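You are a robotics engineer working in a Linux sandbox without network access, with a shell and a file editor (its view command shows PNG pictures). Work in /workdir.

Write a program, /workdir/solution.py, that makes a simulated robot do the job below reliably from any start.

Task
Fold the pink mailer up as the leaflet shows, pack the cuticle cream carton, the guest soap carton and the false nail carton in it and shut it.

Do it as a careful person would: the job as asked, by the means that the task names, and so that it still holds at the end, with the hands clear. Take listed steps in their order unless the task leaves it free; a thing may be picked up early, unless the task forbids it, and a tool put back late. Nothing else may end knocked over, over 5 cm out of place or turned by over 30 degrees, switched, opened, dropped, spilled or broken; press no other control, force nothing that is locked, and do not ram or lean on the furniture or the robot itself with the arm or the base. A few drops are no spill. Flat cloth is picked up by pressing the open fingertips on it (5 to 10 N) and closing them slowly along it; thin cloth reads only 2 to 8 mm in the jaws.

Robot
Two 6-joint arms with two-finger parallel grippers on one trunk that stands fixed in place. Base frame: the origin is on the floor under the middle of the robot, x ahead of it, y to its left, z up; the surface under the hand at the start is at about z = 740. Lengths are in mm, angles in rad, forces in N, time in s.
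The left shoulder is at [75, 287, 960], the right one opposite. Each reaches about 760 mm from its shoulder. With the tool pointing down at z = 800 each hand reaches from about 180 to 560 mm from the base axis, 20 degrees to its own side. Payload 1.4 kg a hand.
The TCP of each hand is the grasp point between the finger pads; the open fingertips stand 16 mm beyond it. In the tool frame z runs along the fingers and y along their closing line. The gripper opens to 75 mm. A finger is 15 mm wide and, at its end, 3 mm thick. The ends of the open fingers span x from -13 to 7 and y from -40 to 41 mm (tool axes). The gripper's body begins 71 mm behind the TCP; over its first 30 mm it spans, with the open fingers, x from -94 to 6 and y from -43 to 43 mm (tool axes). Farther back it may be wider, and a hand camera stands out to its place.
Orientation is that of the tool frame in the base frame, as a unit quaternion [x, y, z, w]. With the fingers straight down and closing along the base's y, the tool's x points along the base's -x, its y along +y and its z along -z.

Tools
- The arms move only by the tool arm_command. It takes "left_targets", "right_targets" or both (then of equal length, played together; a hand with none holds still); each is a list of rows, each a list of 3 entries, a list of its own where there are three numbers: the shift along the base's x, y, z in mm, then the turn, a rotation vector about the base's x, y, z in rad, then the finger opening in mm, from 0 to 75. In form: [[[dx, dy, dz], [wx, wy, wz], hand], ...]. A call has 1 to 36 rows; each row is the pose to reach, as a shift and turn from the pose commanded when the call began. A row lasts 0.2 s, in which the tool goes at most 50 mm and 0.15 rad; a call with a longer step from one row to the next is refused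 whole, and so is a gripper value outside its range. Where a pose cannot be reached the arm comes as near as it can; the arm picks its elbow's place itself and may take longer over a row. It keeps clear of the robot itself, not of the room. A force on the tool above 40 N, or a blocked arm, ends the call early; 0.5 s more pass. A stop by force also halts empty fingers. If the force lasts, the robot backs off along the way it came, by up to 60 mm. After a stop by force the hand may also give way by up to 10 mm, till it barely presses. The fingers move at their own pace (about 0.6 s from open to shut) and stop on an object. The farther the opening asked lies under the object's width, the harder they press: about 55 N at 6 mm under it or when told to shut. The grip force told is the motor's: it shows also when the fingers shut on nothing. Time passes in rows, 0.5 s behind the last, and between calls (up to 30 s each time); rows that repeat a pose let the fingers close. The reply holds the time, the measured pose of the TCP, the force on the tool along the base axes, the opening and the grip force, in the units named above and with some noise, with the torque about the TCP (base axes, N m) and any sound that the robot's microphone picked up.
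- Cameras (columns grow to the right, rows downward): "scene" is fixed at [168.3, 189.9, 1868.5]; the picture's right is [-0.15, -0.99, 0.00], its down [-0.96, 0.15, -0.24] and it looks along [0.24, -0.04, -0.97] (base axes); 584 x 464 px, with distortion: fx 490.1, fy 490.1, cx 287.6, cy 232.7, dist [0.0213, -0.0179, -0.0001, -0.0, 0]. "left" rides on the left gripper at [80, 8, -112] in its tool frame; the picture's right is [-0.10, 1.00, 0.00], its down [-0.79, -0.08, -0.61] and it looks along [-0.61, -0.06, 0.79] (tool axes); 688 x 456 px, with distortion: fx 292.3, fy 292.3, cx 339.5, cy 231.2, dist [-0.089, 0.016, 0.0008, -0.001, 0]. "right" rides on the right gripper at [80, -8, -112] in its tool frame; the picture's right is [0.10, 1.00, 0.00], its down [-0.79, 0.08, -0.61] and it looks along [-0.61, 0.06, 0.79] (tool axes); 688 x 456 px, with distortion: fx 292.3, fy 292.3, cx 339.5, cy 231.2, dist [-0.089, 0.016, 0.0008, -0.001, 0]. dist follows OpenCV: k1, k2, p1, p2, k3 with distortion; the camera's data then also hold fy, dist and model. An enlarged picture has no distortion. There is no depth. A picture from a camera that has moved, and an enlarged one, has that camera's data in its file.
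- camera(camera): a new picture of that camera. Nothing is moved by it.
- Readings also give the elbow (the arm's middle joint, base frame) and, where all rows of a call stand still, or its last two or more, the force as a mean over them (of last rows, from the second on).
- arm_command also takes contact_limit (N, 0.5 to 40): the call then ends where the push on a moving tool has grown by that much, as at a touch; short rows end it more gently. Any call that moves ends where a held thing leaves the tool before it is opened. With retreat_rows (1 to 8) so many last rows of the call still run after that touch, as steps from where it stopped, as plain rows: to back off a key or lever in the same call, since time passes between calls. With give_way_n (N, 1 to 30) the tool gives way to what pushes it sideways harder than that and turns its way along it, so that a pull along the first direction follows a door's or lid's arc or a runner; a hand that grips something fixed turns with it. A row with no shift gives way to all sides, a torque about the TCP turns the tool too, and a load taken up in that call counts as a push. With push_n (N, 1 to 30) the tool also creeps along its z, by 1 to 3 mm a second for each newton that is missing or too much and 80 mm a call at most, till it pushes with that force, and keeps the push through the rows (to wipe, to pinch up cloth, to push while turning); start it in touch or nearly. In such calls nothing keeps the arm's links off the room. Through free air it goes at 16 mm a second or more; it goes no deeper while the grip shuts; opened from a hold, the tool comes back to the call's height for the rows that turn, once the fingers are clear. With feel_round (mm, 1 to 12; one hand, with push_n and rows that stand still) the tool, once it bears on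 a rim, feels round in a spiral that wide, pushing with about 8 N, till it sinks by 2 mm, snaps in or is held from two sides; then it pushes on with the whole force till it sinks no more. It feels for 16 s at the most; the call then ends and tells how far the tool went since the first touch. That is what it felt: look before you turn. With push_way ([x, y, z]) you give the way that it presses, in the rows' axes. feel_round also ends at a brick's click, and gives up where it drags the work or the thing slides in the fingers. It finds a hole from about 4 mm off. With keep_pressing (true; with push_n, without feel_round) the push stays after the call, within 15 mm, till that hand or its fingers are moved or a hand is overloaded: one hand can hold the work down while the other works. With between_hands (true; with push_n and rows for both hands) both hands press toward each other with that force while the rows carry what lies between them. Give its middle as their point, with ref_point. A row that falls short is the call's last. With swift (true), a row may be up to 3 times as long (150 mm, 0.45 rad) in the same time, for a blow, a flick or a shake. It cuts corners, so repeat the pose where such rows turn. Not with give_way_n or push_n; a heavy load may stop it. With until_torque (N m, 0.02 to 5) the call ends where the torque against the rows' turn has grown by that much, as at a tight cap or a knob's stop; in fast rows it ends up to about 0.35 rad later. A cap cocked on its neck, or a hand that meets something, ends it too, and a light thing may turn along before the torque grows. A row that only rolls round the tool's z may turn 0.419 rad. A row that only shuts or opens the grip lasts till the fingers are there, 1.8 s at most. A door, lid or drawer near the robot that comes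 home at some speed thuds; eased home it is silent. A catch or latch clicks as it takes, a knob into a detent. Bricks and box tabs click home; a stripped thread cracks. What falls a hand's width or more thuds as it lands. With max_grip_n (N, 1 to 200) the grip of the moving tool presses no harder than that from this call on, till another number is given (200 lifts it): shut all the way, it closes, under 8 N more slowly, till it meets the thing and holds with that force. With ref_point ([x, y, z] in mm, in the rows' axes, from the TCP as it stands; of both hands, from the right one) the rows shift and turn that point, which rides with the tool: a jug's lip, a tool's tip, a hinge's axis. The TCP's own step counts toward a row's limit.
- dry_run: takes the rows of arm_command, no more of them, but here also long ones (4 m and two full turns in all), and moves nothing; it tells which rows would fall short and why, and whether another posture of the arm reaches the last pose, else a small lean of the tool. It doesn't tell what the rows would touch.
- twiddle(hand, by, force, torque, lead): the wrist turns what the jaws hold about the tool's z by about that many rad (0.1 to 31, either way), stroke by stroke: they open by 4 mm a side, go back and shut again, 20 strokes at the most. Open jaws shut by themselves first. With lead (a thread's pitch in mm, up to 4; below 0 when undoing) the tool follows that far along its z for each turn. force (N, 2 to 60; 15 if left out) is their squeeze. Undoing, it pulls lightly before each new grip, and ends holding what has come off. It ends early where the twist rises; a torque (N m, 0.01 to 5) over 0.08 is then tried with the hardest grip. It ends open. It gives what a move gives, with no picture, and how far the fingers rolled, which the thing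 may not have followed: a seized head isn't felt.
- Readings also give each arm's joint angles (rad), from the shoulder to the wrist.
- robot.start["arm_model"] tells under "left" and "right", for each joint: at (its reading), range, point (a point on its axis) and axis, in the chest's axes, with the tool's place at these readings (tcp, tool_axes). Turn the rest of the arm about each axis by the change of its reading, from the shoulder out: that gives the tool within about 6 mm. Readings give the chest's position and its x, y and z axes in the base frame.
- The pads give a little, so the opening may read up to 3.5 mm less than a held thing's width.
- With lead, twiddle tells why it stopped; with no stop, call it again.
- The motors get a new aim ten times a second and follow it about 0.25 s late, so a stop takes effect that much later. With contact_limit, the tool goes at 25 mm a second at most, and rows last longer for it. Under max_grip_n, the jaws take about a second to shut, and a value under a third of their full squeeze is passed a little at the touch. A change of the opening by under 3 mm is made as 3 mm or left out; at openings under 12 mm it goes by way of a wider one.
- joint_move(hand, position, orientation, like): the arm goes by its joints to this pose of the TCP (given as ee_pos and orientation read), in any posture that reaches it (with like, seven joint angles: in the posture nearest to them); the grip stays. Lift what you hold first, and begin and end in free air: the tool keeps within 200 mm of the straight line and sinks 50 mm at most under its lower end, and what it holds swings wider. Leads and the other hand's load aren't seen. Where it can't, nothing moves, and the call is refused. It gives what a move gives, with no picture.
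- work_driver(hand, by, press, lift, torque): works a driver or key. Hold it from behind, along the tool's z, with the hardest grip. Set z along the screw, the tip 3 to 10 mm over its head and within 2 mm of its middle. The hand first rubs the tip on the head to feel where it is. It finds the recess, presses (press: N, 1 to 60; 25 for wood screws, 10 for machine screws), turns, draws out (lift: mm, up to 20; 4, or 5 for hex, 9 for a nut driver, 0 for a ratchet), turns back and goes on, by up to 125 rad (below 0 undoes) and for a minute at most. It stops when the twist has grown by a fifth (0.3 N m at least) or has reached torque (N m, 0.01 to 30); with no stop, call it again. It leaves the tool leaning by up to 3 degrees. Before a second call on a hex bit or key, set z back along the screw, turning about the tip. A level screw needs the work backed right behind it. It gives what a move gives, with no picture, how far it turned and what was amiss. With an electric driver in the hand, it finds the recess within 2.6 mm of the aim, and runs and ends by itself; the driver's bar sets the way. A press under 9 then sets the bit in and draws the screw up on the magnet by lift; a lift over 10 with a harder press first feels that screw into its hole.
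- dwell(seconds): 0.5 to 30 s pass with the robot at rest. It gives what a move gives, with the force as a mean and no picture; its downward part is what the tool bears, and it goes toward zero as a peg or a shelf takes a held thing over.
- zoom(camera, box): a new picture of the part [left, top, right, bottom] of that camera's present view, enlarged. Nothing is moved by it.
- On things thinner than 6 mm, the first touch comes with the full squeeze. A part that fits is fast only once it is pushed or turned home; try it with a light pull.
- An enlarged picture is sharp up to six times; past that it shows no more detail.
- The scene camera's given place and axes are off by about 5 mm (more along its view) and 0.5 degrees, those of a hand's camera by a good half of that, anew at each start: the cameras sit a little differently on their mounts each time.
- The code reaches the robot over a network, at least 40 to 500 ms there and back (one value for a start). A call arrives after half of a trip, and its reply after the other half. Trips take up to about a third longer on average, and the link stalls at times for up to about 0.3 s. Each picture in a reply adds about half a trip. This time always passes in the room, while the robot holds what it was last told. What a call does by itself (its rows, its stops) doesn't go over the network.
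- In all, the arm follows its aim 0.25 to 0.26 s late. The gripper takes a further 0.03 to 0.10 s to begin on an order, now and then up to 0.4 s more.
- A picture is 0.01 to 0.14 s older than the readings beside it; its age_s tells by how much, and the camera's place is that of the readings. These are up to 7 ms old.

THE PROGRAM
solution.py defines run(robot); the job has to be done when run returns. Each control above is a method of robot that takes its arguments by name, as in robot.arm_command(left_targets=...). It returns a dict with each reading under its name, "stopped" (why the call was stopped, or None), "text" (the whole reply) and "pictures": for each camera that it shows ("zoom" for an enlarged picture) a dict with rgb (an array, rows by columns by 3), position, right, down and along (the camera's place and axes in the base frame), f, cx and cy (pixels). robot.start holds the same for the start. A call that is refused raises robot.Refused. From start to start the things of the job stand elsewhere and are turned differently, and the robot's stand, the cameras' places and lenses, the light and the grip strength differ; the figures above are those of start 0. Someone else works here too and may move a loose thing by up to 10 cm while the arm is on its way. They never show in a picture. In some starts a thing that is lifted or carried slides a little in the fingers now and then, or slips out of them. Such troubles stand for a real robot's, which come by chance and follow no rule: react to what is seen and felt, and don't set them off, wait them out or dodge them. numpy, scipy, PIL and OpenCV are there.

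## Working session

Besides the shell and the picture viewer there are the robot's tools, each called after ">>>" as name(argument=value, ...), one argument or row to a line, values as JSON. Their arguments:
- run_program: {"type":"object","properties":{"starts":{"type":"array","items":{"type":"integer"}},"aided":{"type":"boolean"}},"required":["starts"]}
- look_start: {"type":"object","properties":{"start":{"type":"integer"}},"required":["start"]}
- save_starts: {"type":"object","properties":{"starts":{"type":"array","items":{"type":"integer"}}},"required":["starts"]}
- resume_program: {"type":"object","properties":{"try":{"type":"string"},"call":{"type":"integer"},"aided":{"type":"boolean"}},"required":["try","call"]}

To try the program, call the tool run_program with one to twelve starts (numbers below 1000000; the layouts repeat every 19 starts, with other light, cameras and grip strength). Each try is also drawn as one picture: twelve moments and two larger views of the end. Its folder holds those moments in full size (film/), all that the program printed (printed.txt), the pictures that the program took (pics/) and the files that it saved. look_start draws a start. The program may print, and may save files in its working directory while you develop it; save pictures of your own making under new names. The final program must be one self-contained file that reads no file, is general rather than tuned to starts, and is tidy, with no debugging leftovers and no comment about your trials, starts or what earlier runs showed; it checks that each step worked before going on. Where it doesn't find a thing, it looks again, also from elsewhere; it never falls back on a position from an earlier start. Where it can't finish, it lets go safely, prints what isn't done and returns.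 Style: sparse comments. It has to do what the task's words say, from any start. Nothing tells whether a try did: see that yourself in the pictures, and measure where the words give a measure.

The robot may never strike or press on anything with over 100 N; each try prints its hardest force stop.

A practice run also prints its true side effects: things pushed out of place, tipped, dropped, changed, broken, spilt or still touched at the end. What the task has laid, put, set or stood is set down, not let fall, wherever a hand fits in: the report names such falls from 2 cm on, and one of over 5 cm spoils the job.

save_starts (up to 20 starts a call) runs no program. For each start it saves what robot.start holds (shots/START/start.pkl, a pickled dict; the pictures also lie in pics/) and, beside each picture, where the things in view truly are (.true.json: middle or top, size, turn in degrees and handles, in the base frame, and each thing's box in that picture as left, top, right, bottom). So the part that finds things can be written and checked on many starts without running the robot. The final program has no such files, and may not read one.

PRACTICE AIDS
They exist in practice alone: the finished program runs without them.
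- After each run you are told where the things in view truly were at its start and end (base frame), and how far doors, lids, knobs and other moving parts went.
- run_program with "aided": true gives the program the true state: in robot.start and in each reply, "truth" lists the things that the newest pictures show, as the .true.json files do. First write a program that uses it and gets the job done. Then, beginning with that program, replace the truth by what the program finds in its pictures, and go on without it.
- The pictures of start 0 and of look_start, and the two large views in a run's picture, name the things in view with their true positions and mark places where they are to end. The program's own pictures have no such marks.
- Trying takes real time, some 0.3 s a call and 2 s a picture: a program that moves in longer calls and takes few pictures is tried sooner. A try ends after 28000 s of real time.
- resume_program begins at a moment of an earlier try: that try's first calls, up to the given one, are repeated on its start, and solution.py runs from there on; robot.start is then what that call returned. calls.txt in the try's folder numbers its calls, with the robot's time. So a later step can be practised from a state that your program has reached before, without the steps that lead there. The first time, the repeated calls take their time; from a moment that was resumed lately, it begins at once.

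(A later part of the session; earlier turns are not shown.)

```bash
cd /workdir; cat dev/dev.py; cat dev/ed.py; cat dev/sum.py; cat tmp/dry.py | head -80
```

```text
# ---------------- dev layer ----------------
import pickle as _pk, builtins as _b, time as _time, os as _os, traceback as _tb, sys as _sys
np.set_printoptions(precision=1, suppress=True, linewidth=200)
_log, _trace = open('log.txt', 'w'), open('trace.txt', 'w')
_S = dict(count=0, job=None, t=0, share=0)
TRUTH = {}
SHORT = {'front wall': 'front', 'back wall': 'back', 'lid': 'lid', 'tuck flap': 'flap'}
for _s, _T in (('left', 'L'), ('right', 'R')):
    SHORT.update({_s + ' front ear': 'fear' + _T, _s + ' back ear': 'bear' + _T, _s + ' lid wing': 'wing' + _T,
                  _s + ' outer wall': 'outer' + _T, _s + ' wall top': 'top' + _T, _s + ' inner wall': 'inner' + _T})


def say(*a):
    _b.print(f"[{_S['count']}]", *a, file=_log, flush=True)


def print(*a):
    say('PRINT', *a)
    _b.print(*a)


def _wrap(cls, name):
    def deco(f):
        old = getattr(cls, name)
        def new(self, *a, **k):
            return f(old, self, *a, **k)
        new.__name__ = name
        setattr(cls, name, new)
    return deco


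@_wrap(Arms, 'call')
def _(old, self, control, **kw):
    r = old(self, control, **kw)
    _S['count'] += 1
    _S['t'] = r.get('time_s', _S['t'])
    if control in ('camera', 'zoom'):
        _os.makedirs('im', exist_ok=True)
        p = dict(r['pictures']['zoom' if control == 'zoom' else kw['camera']])
        p['rgb'] = cv2.imencode('.png', p['rgb'])[1]
        _pk.dump(p, open(f"im/{_S['count']}.pkl", 'wb'))
    for t in r.get('truth') or []:
        if 'top' not in t:
            n = t['name'].replace('pink mailer ', '')
            TRUTH[SHORT.get(n, n)] = (_S['count'], t)
    w = _S['job']
    if w and control == 'arm_command':
        f, names = _sys._getframe(), []
        while f:
            if f.f_code.co_name not in ('_', 'new', 'move', 'swing', 'call') and len(names) < 2:
                names.append(f.f_code.co_name)
            f = f.f_back
        for a in self.both:
            if a.name + '_targets' in kw:
                n, Z = a.now(), rz(w.place[2])
                heard = [l for l in r['text'].split('\n') if 'heard' in l]
                _b.print(f"[{_S['count']}]", '<'.join(names), a.name[0],  'tip', w.local(n.tip), 'err', (n.tip - a.goal.tip) @ Z,
                         'want', a.goal.force @ Z, 'F', a.felt @ Z, 'g', a.opening, r['stopped'] or '', *heard, file=_trace, flush=True)
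                if 'out of reach' in r['text'] and not r['stopped']:
                    say('  ', '<'.join(names), *[l[:330] for l in r['text'].split('\n') if 'out of reach' in l])
                if heard or r['stopped']:
                    say('  ', '<'.join(names), (r['stopped'] or '')[:70], *heard)
    return r


@_wrap(World, 'view')
def _(old, self, *a, **k):
    v = old(self, *a, **k)
    v.count = _S['count']
    return v


@_wrap(World, 'fit')
def _(old, self, *a):
    p, f = old(self, *a)
    _S['share'], _S['fits'] = f.sum() / (p.sum() + 10), _S.get('fits', 0) + 1
    _S['lost'] = [n for n, i in BLANK.index.items() if f[i] < 0.35 * p[i] - 2 and self.spread(n)]
    return p, f


def _arms(w):
    return {a.name: {k: vars(v) if k == 'goal' else [vars(p) for p in v] if k == 'trail' else v
                     for k, v in vars(a).items() if k not in ('chain', 'error')} for a in w.arms.both}


def _state(w):
    return dict(count=_S['count'], x=w.x.copy(), C=w.C.copy(), seen=w.seen.copy(), jitter=w.jitter.copy(), arms=_arms(w),
                pinching=(w.left.pinching, w.right.pinching), cartons=[dict(vars(c)) for c in w.cartons], truth=dict(TRUTH),
                clicks=w.arms.clicks, tries={(k[0].__name__, *k[1:]): v for k, v in w.tries.items()},
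                rest={k: v for k, v in vars(w).items() if k not in (
                    'x', 'C', 'seen', 'jitter', 'arms', 'left', 'right', 'cartons', 'tries', 'overview', 'place', 'angles')})


def _restore(w, s):
    w.x[:], w.C, w.seen, w.jitter, w.arms.clicks = s['x'], s['C'].copy(), s['seen'].copy(), s['jitter'], s['clicks']
    for a in w.arms.both:
        vars(a).update(s['arms'][a.name])
        a.goal, a.trail = Pose(**a.goal), [Pose(**p) for p in a.trail]
    w.left.pinching, w.right.pinching = s['pinching']
    for c, v in zip(w.cartons, s['cartons']):
        vars(c).update(v)
    w.tries = {(getattr(w, k[0]), *k[1:]): v for k, v in s['tries'].items() if hasattr(w, k[0])}
    vars(w).update(s['rest'])
    TRUTH.update(s['truth'])
    _S['count'] = s['count']


def _compare(w, since, fix=False):
    out = []
    if 'pink mailer' in TRUTH and TRUTH['pink mailer'][0] >= since:
        m = TRUTH['pink mailer'][1]
        d = np.r_[w.place[:2] - m['centre'][:2], wrap(w.place[2] - m['yaw'] - 90)]
        out.append(f"d({d[0]:.0f},{d[1]:.0f},{d[2]:.1f})" + (f" TILT{m['tilt']}" if m['tilt'] > 1 else ''))
    for n in list(BLANK.index)[1:]:
        est, sd = w[n], w.spread(n)
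        true = TRUTH[n][1]['now'] if n in TRUTH and TRUTH[n][0] >= since else None
        shown = _S.setdefault('shown', {})
        off = true is not None and abs(true - est) > 3
        if off or abs(est - shown.get(n, 0)) > 2.5:
            shown[n] = est
            out.append(f"{n}={est:.0f}~{sd:.0f}" + ('' if true is None else f"/{true:.0f}") + ('!' if off else ''))
        if fix and true is not None and abs(true - est) > 6 and sd:
            w.angles[BLANK.index[n]] = w.seen[3 + BLANK.index[n]] = true
            out[-1] += 'FIX'
    return ' '.join(out)


@_wrap(World, 'observe')
def _(old, self, views, *a, **k):
    _os.makedirs('obs', exist_ok=True)
    state = _state(self)
    state.update(views=[(v.camera, v.count) for v in views], args=(a, k))
    t0, _S['fits'] = _time.process_time(), 0
    ok = old(self, views, *a, **k)
    state['after'] = self.x.copy()
    _pk.dump(state, open(f"obs/{_S['count']:04d}_{len(_os.listdir('obs'))}.pkl", 'wb'))
    say('  obs', '+'.join(v.camera[0] for v in views), f"{_S['share']:.2f}", '' if ok else 'REJECTED', f"{_time.process_time() - t0:.1f}s",
        self.place.round(), _compare(self, views[0].count, OVERRIDE and ok))
    _S['t2'] = _S.get('t2', 0) + (_S['fits'] > 1)
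    return ok


for _name in ('locate', 'follow'):
    @_wrap(Carton, _name)
    def _(old, self, view, *a, **k):
        ok = old(self, view, *a, **k)
        true = TRUTH.get(self.name, (0, None))
        d = ''
        if ok and true[0] >= view.count:
            d = f"d{self.p - true[1]['centre']} {wrap(2 * (bearing(self.R[:, 0]) - true[1]['yaw'])) / 2:.0f} tilt {true[1]['tilt']}"
        say('  ', old.__name__, self.colour, view.camera, ok, d)
        return ok


for _name in ('drag', 'swivel', 'carry'):
    @_wrap(Bench, _name)
    def _(old, self, *a):
        if old.__name__ != 'carry' or self.off(a[0], 12, 4):
            say('  ', old.__name__, *(np.round(v) for v in a))
        return old(self, *a)


@_wrap(Job, 'advance')
def _(old, self):
    _, choice, *arguments = self.steps[0]
    action = getattr(self, choice)(*arguments)
    if action:
        name = '_'.join([action[0].__name__, *map(str, action[1:])])
        _os.makedirs('ck', exist_ok=True)
        _pk.dump(_state(self), open(f"ck/{_S['count']:04d}_{name}.pkl", 'wb'))
        say('==', name, f"t={_S['t']:.0f} cpu={_time.process_time():.0f}")
        if STOP and re.match(STOP, name):
            raise SystemExit
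    return old(self)


@_wrap(Hand, 'move')
def _(old, self, *poses, **k):
    caller = _sys._getframe(2).f_code.co_name
    if not (PROBE and re.match(PROBE, caller)):
        return old(self, *poses, **k)
    n = 4 if len(poses) > 7 else 1
    n = len(poses) if poses[0] is poses[-1] else n
    for i in range(0, len(poses), n):
        old(self, *poses[i:i + n], **k)
        count = _S['count']
        self.arms.call('camera', camera=self.name)
        self.arms.call('camera', camera='scene')
        side = 'L' if self.name == 'left' else 'R'
        names = ['outer' + side, 'top' + side, 'inner' + side, 'fear' + side, 'bear' + side, 'wing' + side, 'front', 'back', 'lid', 'flap']
        say('  probe', caller, self.now().tip.round(), self.arm.felt.round(), self.arm.opening,
            *(f"{n[:2]}{TRUTH[n][1]['now']:.0f}" for n in names if n in TRUTH and TRUTH[n][0] > count))


class _Resumed:
    def __init__(self, robot, start):
        self._r, self.start = robot, start

    def __getattr__(self, name):
        return getattr(self._r, name)


def run(robot):
    if RESUME:
        robot = _Resumed(robot, _pk.load(open(_os.path.dirname(RESUME) + '/../start.pkl', 'rb')))
    _pk.dump(dict(robot.start), open('start.pkl', 'wb'))
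    job = _S['job'] = Job(robot)
    try:
        if RESUME:
            steps = job.steps
            _restore(job, _pk.load(open(RESUME, 'rb')))
            job.steps = steps[-len(job.steps):]
            job.tries = {}
            while job.steps:
                job.advance()
        else:
            job.work()
    except Failed as trouble:
        print(f'Stopped: {trouble}. Not done: {"; ".join(step[0] for step in job.steps)}.')
    except SystemExit:
        return
    except Exception:
        say(_tb.format_exc())
        raise
    job.clear()
    say('END', f"t={_S['t']:.0f} cpu={_time.process_time():.0f}")
def sub(name, *pairs):
    import glob
    p = glob.glob(f'/workdir/dev/{name}*.py')[0]; s = open(p).read()
    for a, b in zip(pairs[::2], pairs[1::2]):
        assert s.count(a) == 1, (name, s.count(a), a)
        s = s.replace(a, b)
    open(p, 'w').write(s)
import sys,glob,pickle,re,os,numpy as np
for d in sorted(glob.glob('/workdir/runs/'+sys.argv[1]+'*'),key=lambda d:int(d.split('start')[-1])):
    log=open(d+'/log.txt').read()
    acts=re.findall(r'== (\S+)',log)
    rep=[f'{a}x{acts.count(a)}' for a in dict.fromkeys(acts) if acts.count(a)>1 or a.startswith('right_')]
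    s=pickle.load(open(sorted(glob.glob(d+'/obs/*'),key=lambda f:int(f.split('_')[-1][:-4]))[-1],'rb')); T=s['truth']
    out=' '.join(f"{n}={T[n][1]['now']:.0f}" for n in ('lid','flap','wingL','wingR','innerL','innerR') if n in T)
    if 'pink mailer' in T:
        m=T['pink mailer'][1]; a=np.radians(m['yaw']+90); R=np.array([[np.cos(a),-np.sin(a),0],[np.sin(a),np.cos(a),0],[0,0,1]])
        for c in s['cartons']:
            if c['name'] in T:
                n,t=T[c['name']]; p=(np.array(t['centre'])-[*m['centre'][:2],740])@R
                if abs(p[:2]).max()<100: out+=f" {c['colour'][0]}({p[0]:.0f},{p[1]:.0f},{p[2]:.0f})"+(f"t{t['tilt']}" if t['tilt']>1 else '')
    print(os.path.basename(d),(re.findall(r'END (t=\d+)',log) or ['-'])[0],acts[-1],out,' '.join(rep),'REJ',log.count('REJECTED'),'clicks',len(re.findall('heard.*click',log)))
    for l in log.split('\n'):
        if re.search('PRINT|out of reach|stopped in|Traceback',l): print('    ',re.sub(r'\s+',' ',re.sub(r'\(the readings.*|; the commanded.*|, approached as far as the arm can','',l))[:int(os.environ.get('W',230))])
import sys, traceback
exec(open('/workdir/tmp/load.py').read())
def stack():
    f, out = sys._getframe(), []
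    while f: out.append(f.f_code.co_name); f = f.f_back
    return out
class Fake:
    class Refused(Exception): pass
    def __init__(s, n): s.start = shot(n); s.n = 0; s.rows = 0; s.held = {'left': 0, 'right': 0}; s.worst = {}
    def arm_command(s, **kw):
        r = dict(s.start, stopped=None, text=''); s.n += 1
        for a in s.job.arms.both:
            rows = kw.get(a.name + '_targets'); st = stack()
            if rows:
                s.rows += len(rows)
                p = np.array([[0, 0, 0]] + [x[0] for x in rows]); R = Rot.from_rotvec([[0, 0, 0]] + [x[1] for x in rows])
                if norm(np.diff(p, axis=0)).max() > 50 or (R[1:] * R[:-1].inv()).magnitude().max() > 0.15: print('   STEP', norm(np.diff(p, axis=0)).max(), (R[1:] * R[:-1].inv()).magnitude().max(), st[2:7])
                if a.chain.slack(a.chain.ik(*a.told)).min() < 0: print('   LIMIT', a.chain.slack(a.chain.ik(*a.told)) * 57, st[2:7])
                if 'pinch' in st and a.goal.grip == 0: s.held[a.name] = 9 if a.name == 'left' else 3
                if 'pick' in st and a.goal.grip == 0: s.held[a.name] = s.carton.size[1]
                if a.goal.grip > s.held[a.name]: s.held[a.name] = 0
                q = a.joints(a.goal); hand = getattr(s.job, a.name)
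                g = Room(hand).gaps(q, a.goal.grip); key = ([x for x in st if hasattr(Job, x) and x not in ('advance', 'work')] or ['?'])[-1]
                if g[2] < 0 or g[3] < 3: s.worst[key, a.name] = np.minimum(s.worst.get((key, a.name), 99), g[2:])
                if 'leave' in st and 'sweep' in st or 0: pass
            q = a.joints(a.goal); p, R = a.chain.fk(q + a.FLEX * a.torque(q, a.goal))[:2]
            r[a.name + '_ee_pos'], r[a.name + '_orientation'], r[a.name + '_opening'] = p, Rot.from_matrix(R).as_quat(), max(a.goal.grip, s.held[a.name])
            r[a.name + '_contact_force'] = [0, 0, 10 if 'land' in st and 'settle' not in st and a.goal.tip[2] - s.landing < 0.1 else 0]
        if 'seat_side' in st: r['text'] = 'heard: click'
        return r
def observe(w, views, search=True):
    w.C[:] = np.diag(np.minimum(np.diag(w.C), 1)); w.seen = w.x[:20].copy(); return True
def find(w):
    t = T['pink mailer']; w.place[:] = *t['centre'][:2], wrap(t['yaw'] + 90); return True
def locate(c, view, **k):
    if c.p is None: c.p, c.R = vec(*T[c.name]['centre']), rz(T[c.name]['yaw'])
    robot.carton = c; return True
land0 = Hand.land
def land(h, pose, n): robot.landing = TABLE + pose.tip[2]; land0(h, pose, n)
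Hand.land = land
World.view = lambda *a, **k: None; World.observe = observe; World.find = find; Carton.locate = Carton.follow = locate
V = '-v' in sys.argv
for name in ('drag', 'swivel'):
    def f(w, *a, old=getattr(Bench, name), name=name):
        old(w, *a); print('  ', name, *(np.round(v) for v in a), '->', w.place.round())
    setattr(Bench, name, f)
for n in [int(a) for a in sys.argv[1:] if a != '-v']:
    robot = Fake(n); T = things(n); job = robot.job = Job(robot); t0 = time.process_time(); print('== start', n)
    job.arms.swing({hand.arm: [hand.home] for hand in (job.left, job.right)})
    try:
        while job.steps:
            _, choice, *args = job.steps[0]; action = getattr(job, choice)(*args)
            if not action: job.steps.pop(0); continue
            if V: print(robot.n, action[0].__name__, *action[1:], job.place.round(), f'{time.process_time() - t0:.0f}s')
            job.attempt = 0; k = job.tries[action] = job.tries.get(action, 0) + 1
            if k > 2: print('loop'); break
            action[0](*action[1:])
        job.clear()
    except Failed as e:
        print('FAILED', e, [f'{f.name}:{f.lineno}' for f in traceback.extract_tb(e.__traceback__)][1:], job.place)
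    print('calls', robot.n, 'rows', robot.rows, f'{time.process_time() - t0:.0f}s', robot.worst)
```

```bash
cd /workdir; ls runs | tail -24; for d in runs/095* runs/096*; do echo $d; grep -A4 "== peel_front" $d/log.txt | grep -o "front=[^ ]*" | tr '\n' ' '; echo; grep -E "^\[[0-9]+\] (land<peel|peel<peel_front)" $d/trace.txt | head -12 | tail -7 | cut -c1-150 | awk 'NR<=5'; done | head -150
```

```text
093_start11
093_start16
093_start17
093_start5
094_start16
095_start1
095_start2
095_start3
095_start4
095_start6
095_start7
095_start8
095_start9
096_start1
096_start19
096_start29
096_start31
096_start32
096_start33
096_start34
096_start36
096_start37
096_start8
097_start1
runs/095_start1

[172] land<peel l tip [-47.9 -46.    0.3] err [-1.2  0.1 -0.4] want [  0.   0. -15.] F [1.7 0.9 4.7] g 74.9 
[189] land<peel l tip [-48.4 -45.8  10. ] err [-2.9 -0.8 -0.8] want [0. 0. 0.] F [-0.8  0.4  1.8] g 75.1 
[193] land<peel l tip [-45.6 -45.3   3.1] err [-0.1 -0.3  0.3] want [0. 0. 0.] F [-1.2 -0.1  0.4] g 75.1 
[194] land<peel l tip [-45.9 -45.4   1.3] err [-0.4 -0.4  0. ] want [0. 0. 0.] F [0.8 0.6 1.9] g 75.1 
[195] land<peel l tip [-45.3 -44.9   0.5] err [0.2 0.1 0.7] want [0. 0. 0.] F [-1.3  0.1  2.2] g 75.1 
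runs/095_start2
front=9~0/9 
[149] peel<peel_front l tip [-46.5 -41.2   1.7] err [-5.3  3.5 -1.1] want [  0.   0. -15.] F [-2.9 -0.4 18. ] g 68.2 
[150] peel<peel_front l tip [-45.1 -42.2   2.6] err [-3.9  2.5 -1. ] want [  0.   0. -15.] F [-2.3  2.  15.6] g 67.2 
[151] peel<peel_front l tip [-48.2 -41.4   1.4] err [-7.   3.3 -1.3] want [  0.   0. -15.] F [-1.9  0.9 16.8] g 74.8 
[152] peel<peel_front l tip [-48.1 -42.    1.8] err [-6.9  2.7 -1. ] want [  0.   0. -15.] F [-1.7  3.4 15.3] g 65.5 
[153] peel<peel_front l tip [-41.9 -41.6  -1. ] err [-0.7  3.1 -5.3] want [  0.   0. -15.] F [-2.7 -0.6  9.9] g 49.5 
runs/095_start3
front=4~0/4 front=12~0/12 
[134] peel<peel_front l tip [-48.5 -39.3   0.6] err [-5.3  4.2 -0.8] want [  0.   0. -15.] F [-2.5  0.4 15.6] g 65.1 
[135] peel<peel_front l tip [-47.2 -39.8   1. ] err [-4.   3.8 -1.3] want [  0.   0. -15.] F [-2.6  1.1 13.6] g 63.6 
[136] peel<peel_front l tip [-50.1 -38.6   0.5] err [-6.9  4.9 -1. ] want [  0.   0. -15.] F [-0.9  1.3 16.2] g 74.7 
[137] peel<peel_front l tip [-49.2 -38.6   0.6] err [-6.1  4.9 -0.8] want [  0.   0. -15.] F [-3.4  1.4 20.1] g 63.6 
[138] peel<peel_front l tip [-43.7 -38.9  -2.8] err [-0.5  4.6 -5.8] want [  0.   0. -15.] F [-1.7  0.8 11.4] g 48.8 
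runs/095_start4
front=10~0/11 
[171] peel<peel_front l tip [-45.  -40.3  -1. ] err [-1.8  4.9 -4.5] want [  0.   0. -15.] F [-1.7  1.1  9.4] g 50.0 
[172] peel<peel_front l tip [-53.5 -40.    0.6] err [-10.4   5.2  -2. ] want [  0.   0. -15.] F [-2.5  1.2 18.9] g 74.8 
[173] peel<peel_front l tip [-51.4 -39.8   0.8] err [-8.3  5.4 -1.8] want [  0.   0. -15.] F [-1.1  2.5 18.1] g 59.8 
[174] peel<peel_front l tip [-47.1 -41.6  -4.2] err [-4.   3.6 -8.5] want [  0.   0. -15.] F [-1.7  0.5 13.2] g 46.4 
[175] peel<peel_front l tip [-54.9 -44.6   0.1] err [-11.7   0.6  -2.6] want [  0.   0. -15.] F [-1.1 -0.3 18.1] g 74.8 
runs/095_start6
front=9~0/10 
[129] peel<peel_front l tip [-44.3 -42.5  -0.5] err [-1.1  2.7 -4.6] want [  0.   0. -15.] F [-1.3  0.8 10.5] g 49.7 
[130] peel<peel_front l tip [-52.9 -42.7   0.3] err [-9.7  2.5 -2.9] want [  0.   0. -15.] F [-2.5  5.3 20.5] g 74.6 
[131] peel<peel_front l tip [-49.4 -42.    0.9] err [-6.2  3.2 -2.3] want [  0.   0. -15.] F [-0.7  0.5 16.3] g 58.6 
[132] peel<peel_front l tip [-46.2 -42.8   0.8] err [-3.   2.3 -4.1] want [  0.   0. -15.] F [-2.4  2.  13.4] g 57.8 
[133] peel<peel_front l tip [-52.  -42.9   0.9] err [-8.8  2.3 -2.3] want [  0.   0. -15.] F [-1.9  2.4 18. ] g 74.4 
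runs/095_start7
front=11~0/11 
[117] peel<peel_front l tip [-48.4 -43.7   1.4] err [-5.8  1.2 -1.3] want [  0.   0. -15.] F [-2.2  0.5 17.6] g 67.5 
[118] peel<peel_front l tip [-45.2 -42.5   0.3] err [-2.6  2.4 -3.3] want [  0.   0. -15.] F [-0.7 -1.3  9.5] g 52.8 
[119] peel<peel_front l tip [-52.8 -41.9   1.3] err [-10.2   3.   -1.4] want [  0.   0. -15.] F [-2.2  0.2 20.8] g 74.8 
[120] peel<peel_front l tip [-52.1 -41.3   1.2] err [-9.5  3.6 -1.5] want [  0.   0. -15.] F [-0.2  0.6 17.9] g 60.5 
[121] peel<peel_front l tip [-50.9 -43.3   0.8] err [-8.3  1.7 -3.5] want [  0.   0. -15.] F [-4.8 -0.6 11.5] g 59.4 
runs/095_start8

[148] land<peel l tip [-45.9 -44.8   2.1] err [-0.4  0.2  0.8] want [0. 0. 0.] F [-1.4  1.7 18.2] g 74.6 
[149] land<peel l tip [-47.  -43.8   1.6] err [-3.7  0.8 -1.7] want [  0.   0. -15.] F [ 2.1 -1.   6.4] g 74.4 
[168] land<peel l tip [-49.3 -45.4   9.4] err [-3.8 -0.4 -1.4] want [0. 0. 0.] F [-0.3  0.6  2.2] g 74.8 
[171] land<peel l tip [-44.9 -45.1   3.7] err [ 0.6 -0.1  0.9] want [0. 0. 0.] F [-0.1 -0.2  2.4] g 74.8 
[172] land<peel l tip [-45.1 -44.7   2.6] err [0.4 0.3 1.3] want [0. 0. 0.] F [-1.3  1.6 13.4] g 74.6 
runs/095_start9
front=5~0/5 front=11~0/12 
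[130] land<peel l tip [-49.1 -38.5   0.2] err [-4.9  6.  -2. ] want [  0.   0. -15.] F [ 1.8 -1.7  2.4] g 75.0 
[131] peel<peel_front l tip [-50.3 -37.    0.9] err [-6.1  7.5 -1.3] want [  0.   0. -15.] F [-2.6  0.8 13.3] g 63.0 
[132] peel<peel_front l tip [-50.6 -37.7   0.1] err [-6.4  6.8 -2.9] want [  0.   0. -15.] F [-4.5  1.7 11.6] g 60.2 
[133] peel<peel_front l tip [-54.7 -41.8  -0.3] err [-10.5   2.7  -2.4] want [  0.   0. -15.] F [-2.9  0.3 21.2] g 74.7 
[134] peel<peel_front l tip [-52.2 -41.5   0.4] err [-8.   3.  -1.8] want [  0.   0. -15.] F [-1.1  1.  16.1] g 59.8 
runs/096_start1
front=13~0/13 
[176] peel<peel_front l tip [-49.4  42.9   0.8] err [-6.3  3.  -1.6] want [  0.   0. -15.] F [-1.   1.6 12.8] g 65.2 
[177] peel<peel_front l tip [-42.6  43.3  -1.5] err [ 0.5  3.4 -4.7] want [  0.   0. -15.] F [-1.6  0.2 11.3] g 48.4 
[178] peel<peel_front l tip [-53.3  41.8  -0.8] err [-10.2   1.9  -3.2] want [  0.   0. -15.] F [-5.2  3.3 28. ] g 74.5 
[179] peel<peel_front l tip [-50.7  43.1   0.2] err [-7.6  3.2 -2.1] want [  0.   0. -15.] F [-3.8  3.7 22. ] g 63.7 
[180] peel<peel_front l tip [-44.9  43.2  -2.7] err [-1.7  3.3 -6.7] want [  0.   0. -15.] F [-2.6  0.2 10.4] g 50.0 
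runs/096_start19
front=11~0/12 
[116] peel<peel_front l tip [-46.1  42.    1.1] err [-3.2  0.9 -2.4] want [  0.   0. -15.] F [-2.4  1.7 18.6] g 66.0 
[117] peel<peel_front l tip [-47.3  42.5   0.6] err [-4.3  1.5 -2. ] want [  0.   0. -15.] F [-1.   0.7 18. ] g 74.8 
[118] peel<peel_front l tip [-48.1  42.3   0.9] err [-5.2  1.3 -1.7] want [  0.   0. -15.] F [-4.   2.5 19.6] g 64.3 
[119] peel<peel_front l tip [-46.8  42.3   1.5] err [-3.9  1.3 -2.7] want [  0.   0. -15.] F [-2.6  1.3 13.1] g 56.8 
[120] peel<peel_front l tip [-53.3  42.6   0.4] err [-10.3   1.6  -2.1] want [  0.   0. -15.] F [-1.   2.2 19. ] g 74.8 
runs/096_start29
front=11~0/11 
[135] peel<peel_front l tip [-44.9  43.7  -1.1] err [-1.4  2.9 -5.2] want [  0.   0. -15.] F [ 0.5 -0.3 11.4] g 50.6 
[136] peel<peel_front l tip [-53.3  36.7   0.4] err [-9.7 -4.1 -2.8] want [  0.   0. -15.] F [-1.1  0.6 19.1] g 74.9 
[137] peel<peel_front l tip [-51.   36.3   0.7] err [-7.5 -4.4 -2.5] want [  0.   0. -15.] F [-0.3  0.2 23. ] g 58.6 
[138] peel<peel_front l tip [-49.6  36.4   0.6] err [-6.1 -4.3 -4.2] want [  0.   0. -15.] F [-3.9 -2.6 11.8] g 58.4 
[139] peel<peel_front l tip [-54.3  37.3   0.8] err [-10.8  -3.5  -2.4] want [  0.   0. -15.] F [-1.6 -0.2 19.2] g 73.0 
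runs/096_start31
front=5~0/5 front=15~0/15 
[134] peel<peel_front l tip [-48.   49.5   2.2] err [-6.1  7.7 -2.1] want [  0.   0. -15.] F [-2.9  1.5 16. ] g 67.3 
[135] peel<peel_front l tip [-45.2  49.1   1.3] err [-3.3  7.3 -3.9] want [  0.   0. -15.] F [-1.9  1.8 12.2] g 55.4 
[136] peel<peel_front l tip [-51.6  49.3   1.9] err [-9.7  7.6 -2.4] want [  0.   0. -15.] F [-1.9  1.5 18.5] g 74.8 
[137] peel<peel_front l tip [-51.6  49.3   2.3] err [-9.7  7.6 -2. ] want [  0.   0. -15.] F [-3.   6.4 18.7] g 62.9 
[138] peel<peel_front l tip [-45.   48.9  -1.9] err [-3.1  7.2 -7.8] want [  0.   0. -15.] F [-3.8 -0.3  8.7] g 46.4 
runs/096_start32
front=11~0/10 
[252] peel<peel_front l tip [-44.   42.   -1.4] err [ 0.3  0.9 -4.6] want [  0.   0. -15.] F [ 1.6  1.6 13.9] g 50.0 
[253] peel<peel_front l tip [-53.1  36.6  -0.4] err [-8.9 -4.6 -2.6] want [  0.   0. -15.] F [-1.3 -0.3 20.6] g 74.5 
[254] peel<peel_front l tip [-50.5  36.6   0. ] err [-6.3 -4.5 -2.2] want [  0.   0. -15.] F [-2.1  1.6 17.6] g 59.8 
[255] peel<peel_front l tip [-49.4  35.9   0. ] err [-5.2 -5.2 -3.9] want [  0.   0. -15.] F [-3.7 -1.6 13.3] g 59.0 
[256] peel<peel_front l tip [-54.2  37.3   0.2] err [-10.   -3.8  -2.1] want [  0.   0. -15.] F [-1.2  0.8 19.5] g 74.9 
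runs/096_start33

runs/096_start34
front=13~0/13 
[143] peel<peel_front l tip [-49.2  44.7   1.1] err [-5.1  3.8 -1.6] want [  0.   0. -15.] F [-1.2  0.3 14.6] g 63.2 
[144] peel<peel_front l tip [-48.2  44.4   0.5] err [-4.2  3.4 -3. ] want [  0.   0. -15.] F [-1.   1.7 16.8] g 62.5 
[145] peel<peel_front l tip [-51.3  44.8   0.6] err [-7.3  3.8 -2. ] want [  0.   0. -15.] F [-0.8  1.4 17.8] g 74.9 
[146] peel<peel_front l tip [-50.8  44.9   0.7] err [-6.7  3.9 -1.9] want [  0.   0. -15.] F [-2.   3.1 18.5] g 60.8 
[147] peel<peel_front l tip [-50.6  43.4   0.3] err [-6.5  2.4 -3.9] want [  0.   0. -15.] F [-5.   0.8 11.9] g 59.5 
runs/096_start36
front=13~0/13 
[260] land<peel l tip [-47.7  42.2   0.7] err [-3.7  0.9 -1.2] want [  0.   0. -15.] F [ 0.9 -1.   1.9] g 74.9 
[261] peel<peel_front l tip [-49.   43.1   0.9] err [-5.   1.8 -0.9] want [  0.   0. -15.] F [-1.2  3.1 13.2] g 64.4 
[262] peel<peel_front l tip [-44.   43.1  -1.5] err [-0.   1.8 -4.3] want [  0.   0. -15.] F [-0.7  1.8 17. ] g 49.1 
[263] peel<peel_front l tip [-52.9  42.9  -0. ] err [-8.9  1.6 -1.9] want [  0.   0. -15.] F [-3.2  3.1 20.2] g 74.9 
[264] peel<peel_front l tip [-50.6  43.3   0.2] err [-6.6  2.  -1.7] want [  0.   0. -15.] F [-3.5  3.5 20.5] g 60.5 
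runs/096_start37
front=10~0/10 
[181] peel<peel_front l tip [-49.8  42.5   0.6] err [-6.2  1.9 -2.1] want [  0.   0. -15.] F [-0.2  0.5 13. ] g 63.7 
[182] peel<peel_front l tip [-44.8  41.9  -1.7] err [-1.2  1.3 -5.2] want [  0.   0. -15.] F [-0.   0.4 11. ] g 49.0 
[183] peel<peel_front l tip [-53.3  41.8  -0.3] err [-9.7  1.2 -3. ] want [  0.   0. -15.] F [-3.6  2.7 24.9] g 74.9 
[184] peel<peel_front l tip [-51.4  42.4  -0.3] err [-7.8  1.8 -3. ] want [  0.   0. -15.] F [-0.7  2.1 20.2] g 61.6 
[185] peel<peel_front l tip [-45.8  41.8  -3.6] err [-2.2  1.2 -7.8] want [  0.   0. -15.] F [-2.5  0.3 12.2] g 47.9 
runs/096_start8

[130] peel<peel_front l tip [-47.9  44.5   1. ] err [-5.8  1.8 -2. ] want [  0.   0. -15.] F [-0.1 -0.  17.3] g 68.2 
[131] peel<peel_front l tip [-42.   45.3  -1.2] err [ 0.2  2.7 -5. ] want [  0.   0. -15.] F [-0.5 -0.2  9.1] g 49.1 
[132] peel<peel_front l tip [-51.8  44.1  -0.6] err [-9.6  1.4 -3.6] want [  0.   0. -15.] F [-2.9  3.6 25.7] g 74.8 
[133] peel<peel_front l tip [-50.3  45.3   1. ] err [-8.2  2.6 -2. ] want [  0.   0. -15.] F [-2.5  3.5 18.2] g 67.1 
[134] peel<peel_front l tip [-42.3  45.8  -3.9] err [-0.2  3.1 -8.5] want [  0.   0. -15.] F [-0.6 -0.3 12.7] g 47.2 
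```

```bash
cd /workdir; cat tmp/eyefit4.py | head -70
```

```text
exec(open('/workdir/tmp/ob.py').read().split("if __name__")[0])
from scipy.optimize import least_squares
def model(a, kind):
    def true(q):
        z = a.extra; ch = a.chain; q0 = q
        q = q + a.error[:6] + a.PLAY * -a.lead / a.FRICTION
        q[1:3] += a.error[6:8] * a.levers(q)
        p, R, pts, _ = ch.fk(q)
        base, pivot = rv(a.error[8:11]), ch.foot + UP * 900
        p = base @ (p - pivot) + pivot + a.error[11:14]
        th = q0[2] + ch.bend; u = unit(pts[3] - pts[1])
        if kind: p = p + u * z[0] * 15 / (1 + (th / kind[0]) ** kind[1])
        return p, base @ R
    return true
for run in sys.argv[1:]:
  D = pickle.load(open(f'/workdir/tmp/eyes/{run}.pkl', 'rb'))
  st = pickle.load(open(f'/workdir/runs/{run}/start.pkl', 'rb'))
  for cam in ('left', 'right'):
    a = Arm(cam, st); d = [x for x in D if x['cam'] == cam and x['share'] > 0.6 and x['n'] > 40]
    keep = []
    for x in d:
        if all(abs(x['q'] - y['q']).max() > 0.08 for y in keep): keep.append(x)
    d = keep
    e0 = d[-1]['err'].copy(); out = []
    for kind in (None, (0.5, 2), (0.5, 4), (0.8, 4)):
        a.true = model(a, kind)
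        def res(z):
            a.error, a.extra = z[:20] * Arm.SPREAD, z[20:]; r = []
            for x in d:
                a.p, a.R, a.q, a.lead = x['ap'], x['aR'], x['q'], x['lead']; a.goal = Pose(UP, DOWN)
                p, R = a.eye(*x['told'])
                r.append(np.r_[x['p'] - p, np.degrees(log(x['R'] @ R.T))])
            return np.array(r)
        s = least_squares(lambda z: np.r_[(res(z) * (1, 1, 1, 4, 4, 4)).ravel(), z * 0.5], np.r_[e0 / Arm.SPREAD, 0], max_nfev=5)
        v = s.x[:20] * Arm.SPREAD; r1 = res(s.x)
        out.append('%.2f/%.0f s%.0f' % (np.sqrt((r1[:, :3] ** 2).sum(1).mean()), norm(r1[:, :3]).max(), 15 * s.x[20]))
    print(run[4:], cam[0], len(d), ' | '.join(out), np.degrees(v[:6]).round(1), v[11:14].round(), 'th', np.sort([np.degrees(x['q'][2] + a.chain.bend) for x in d]).round()[:5])
```

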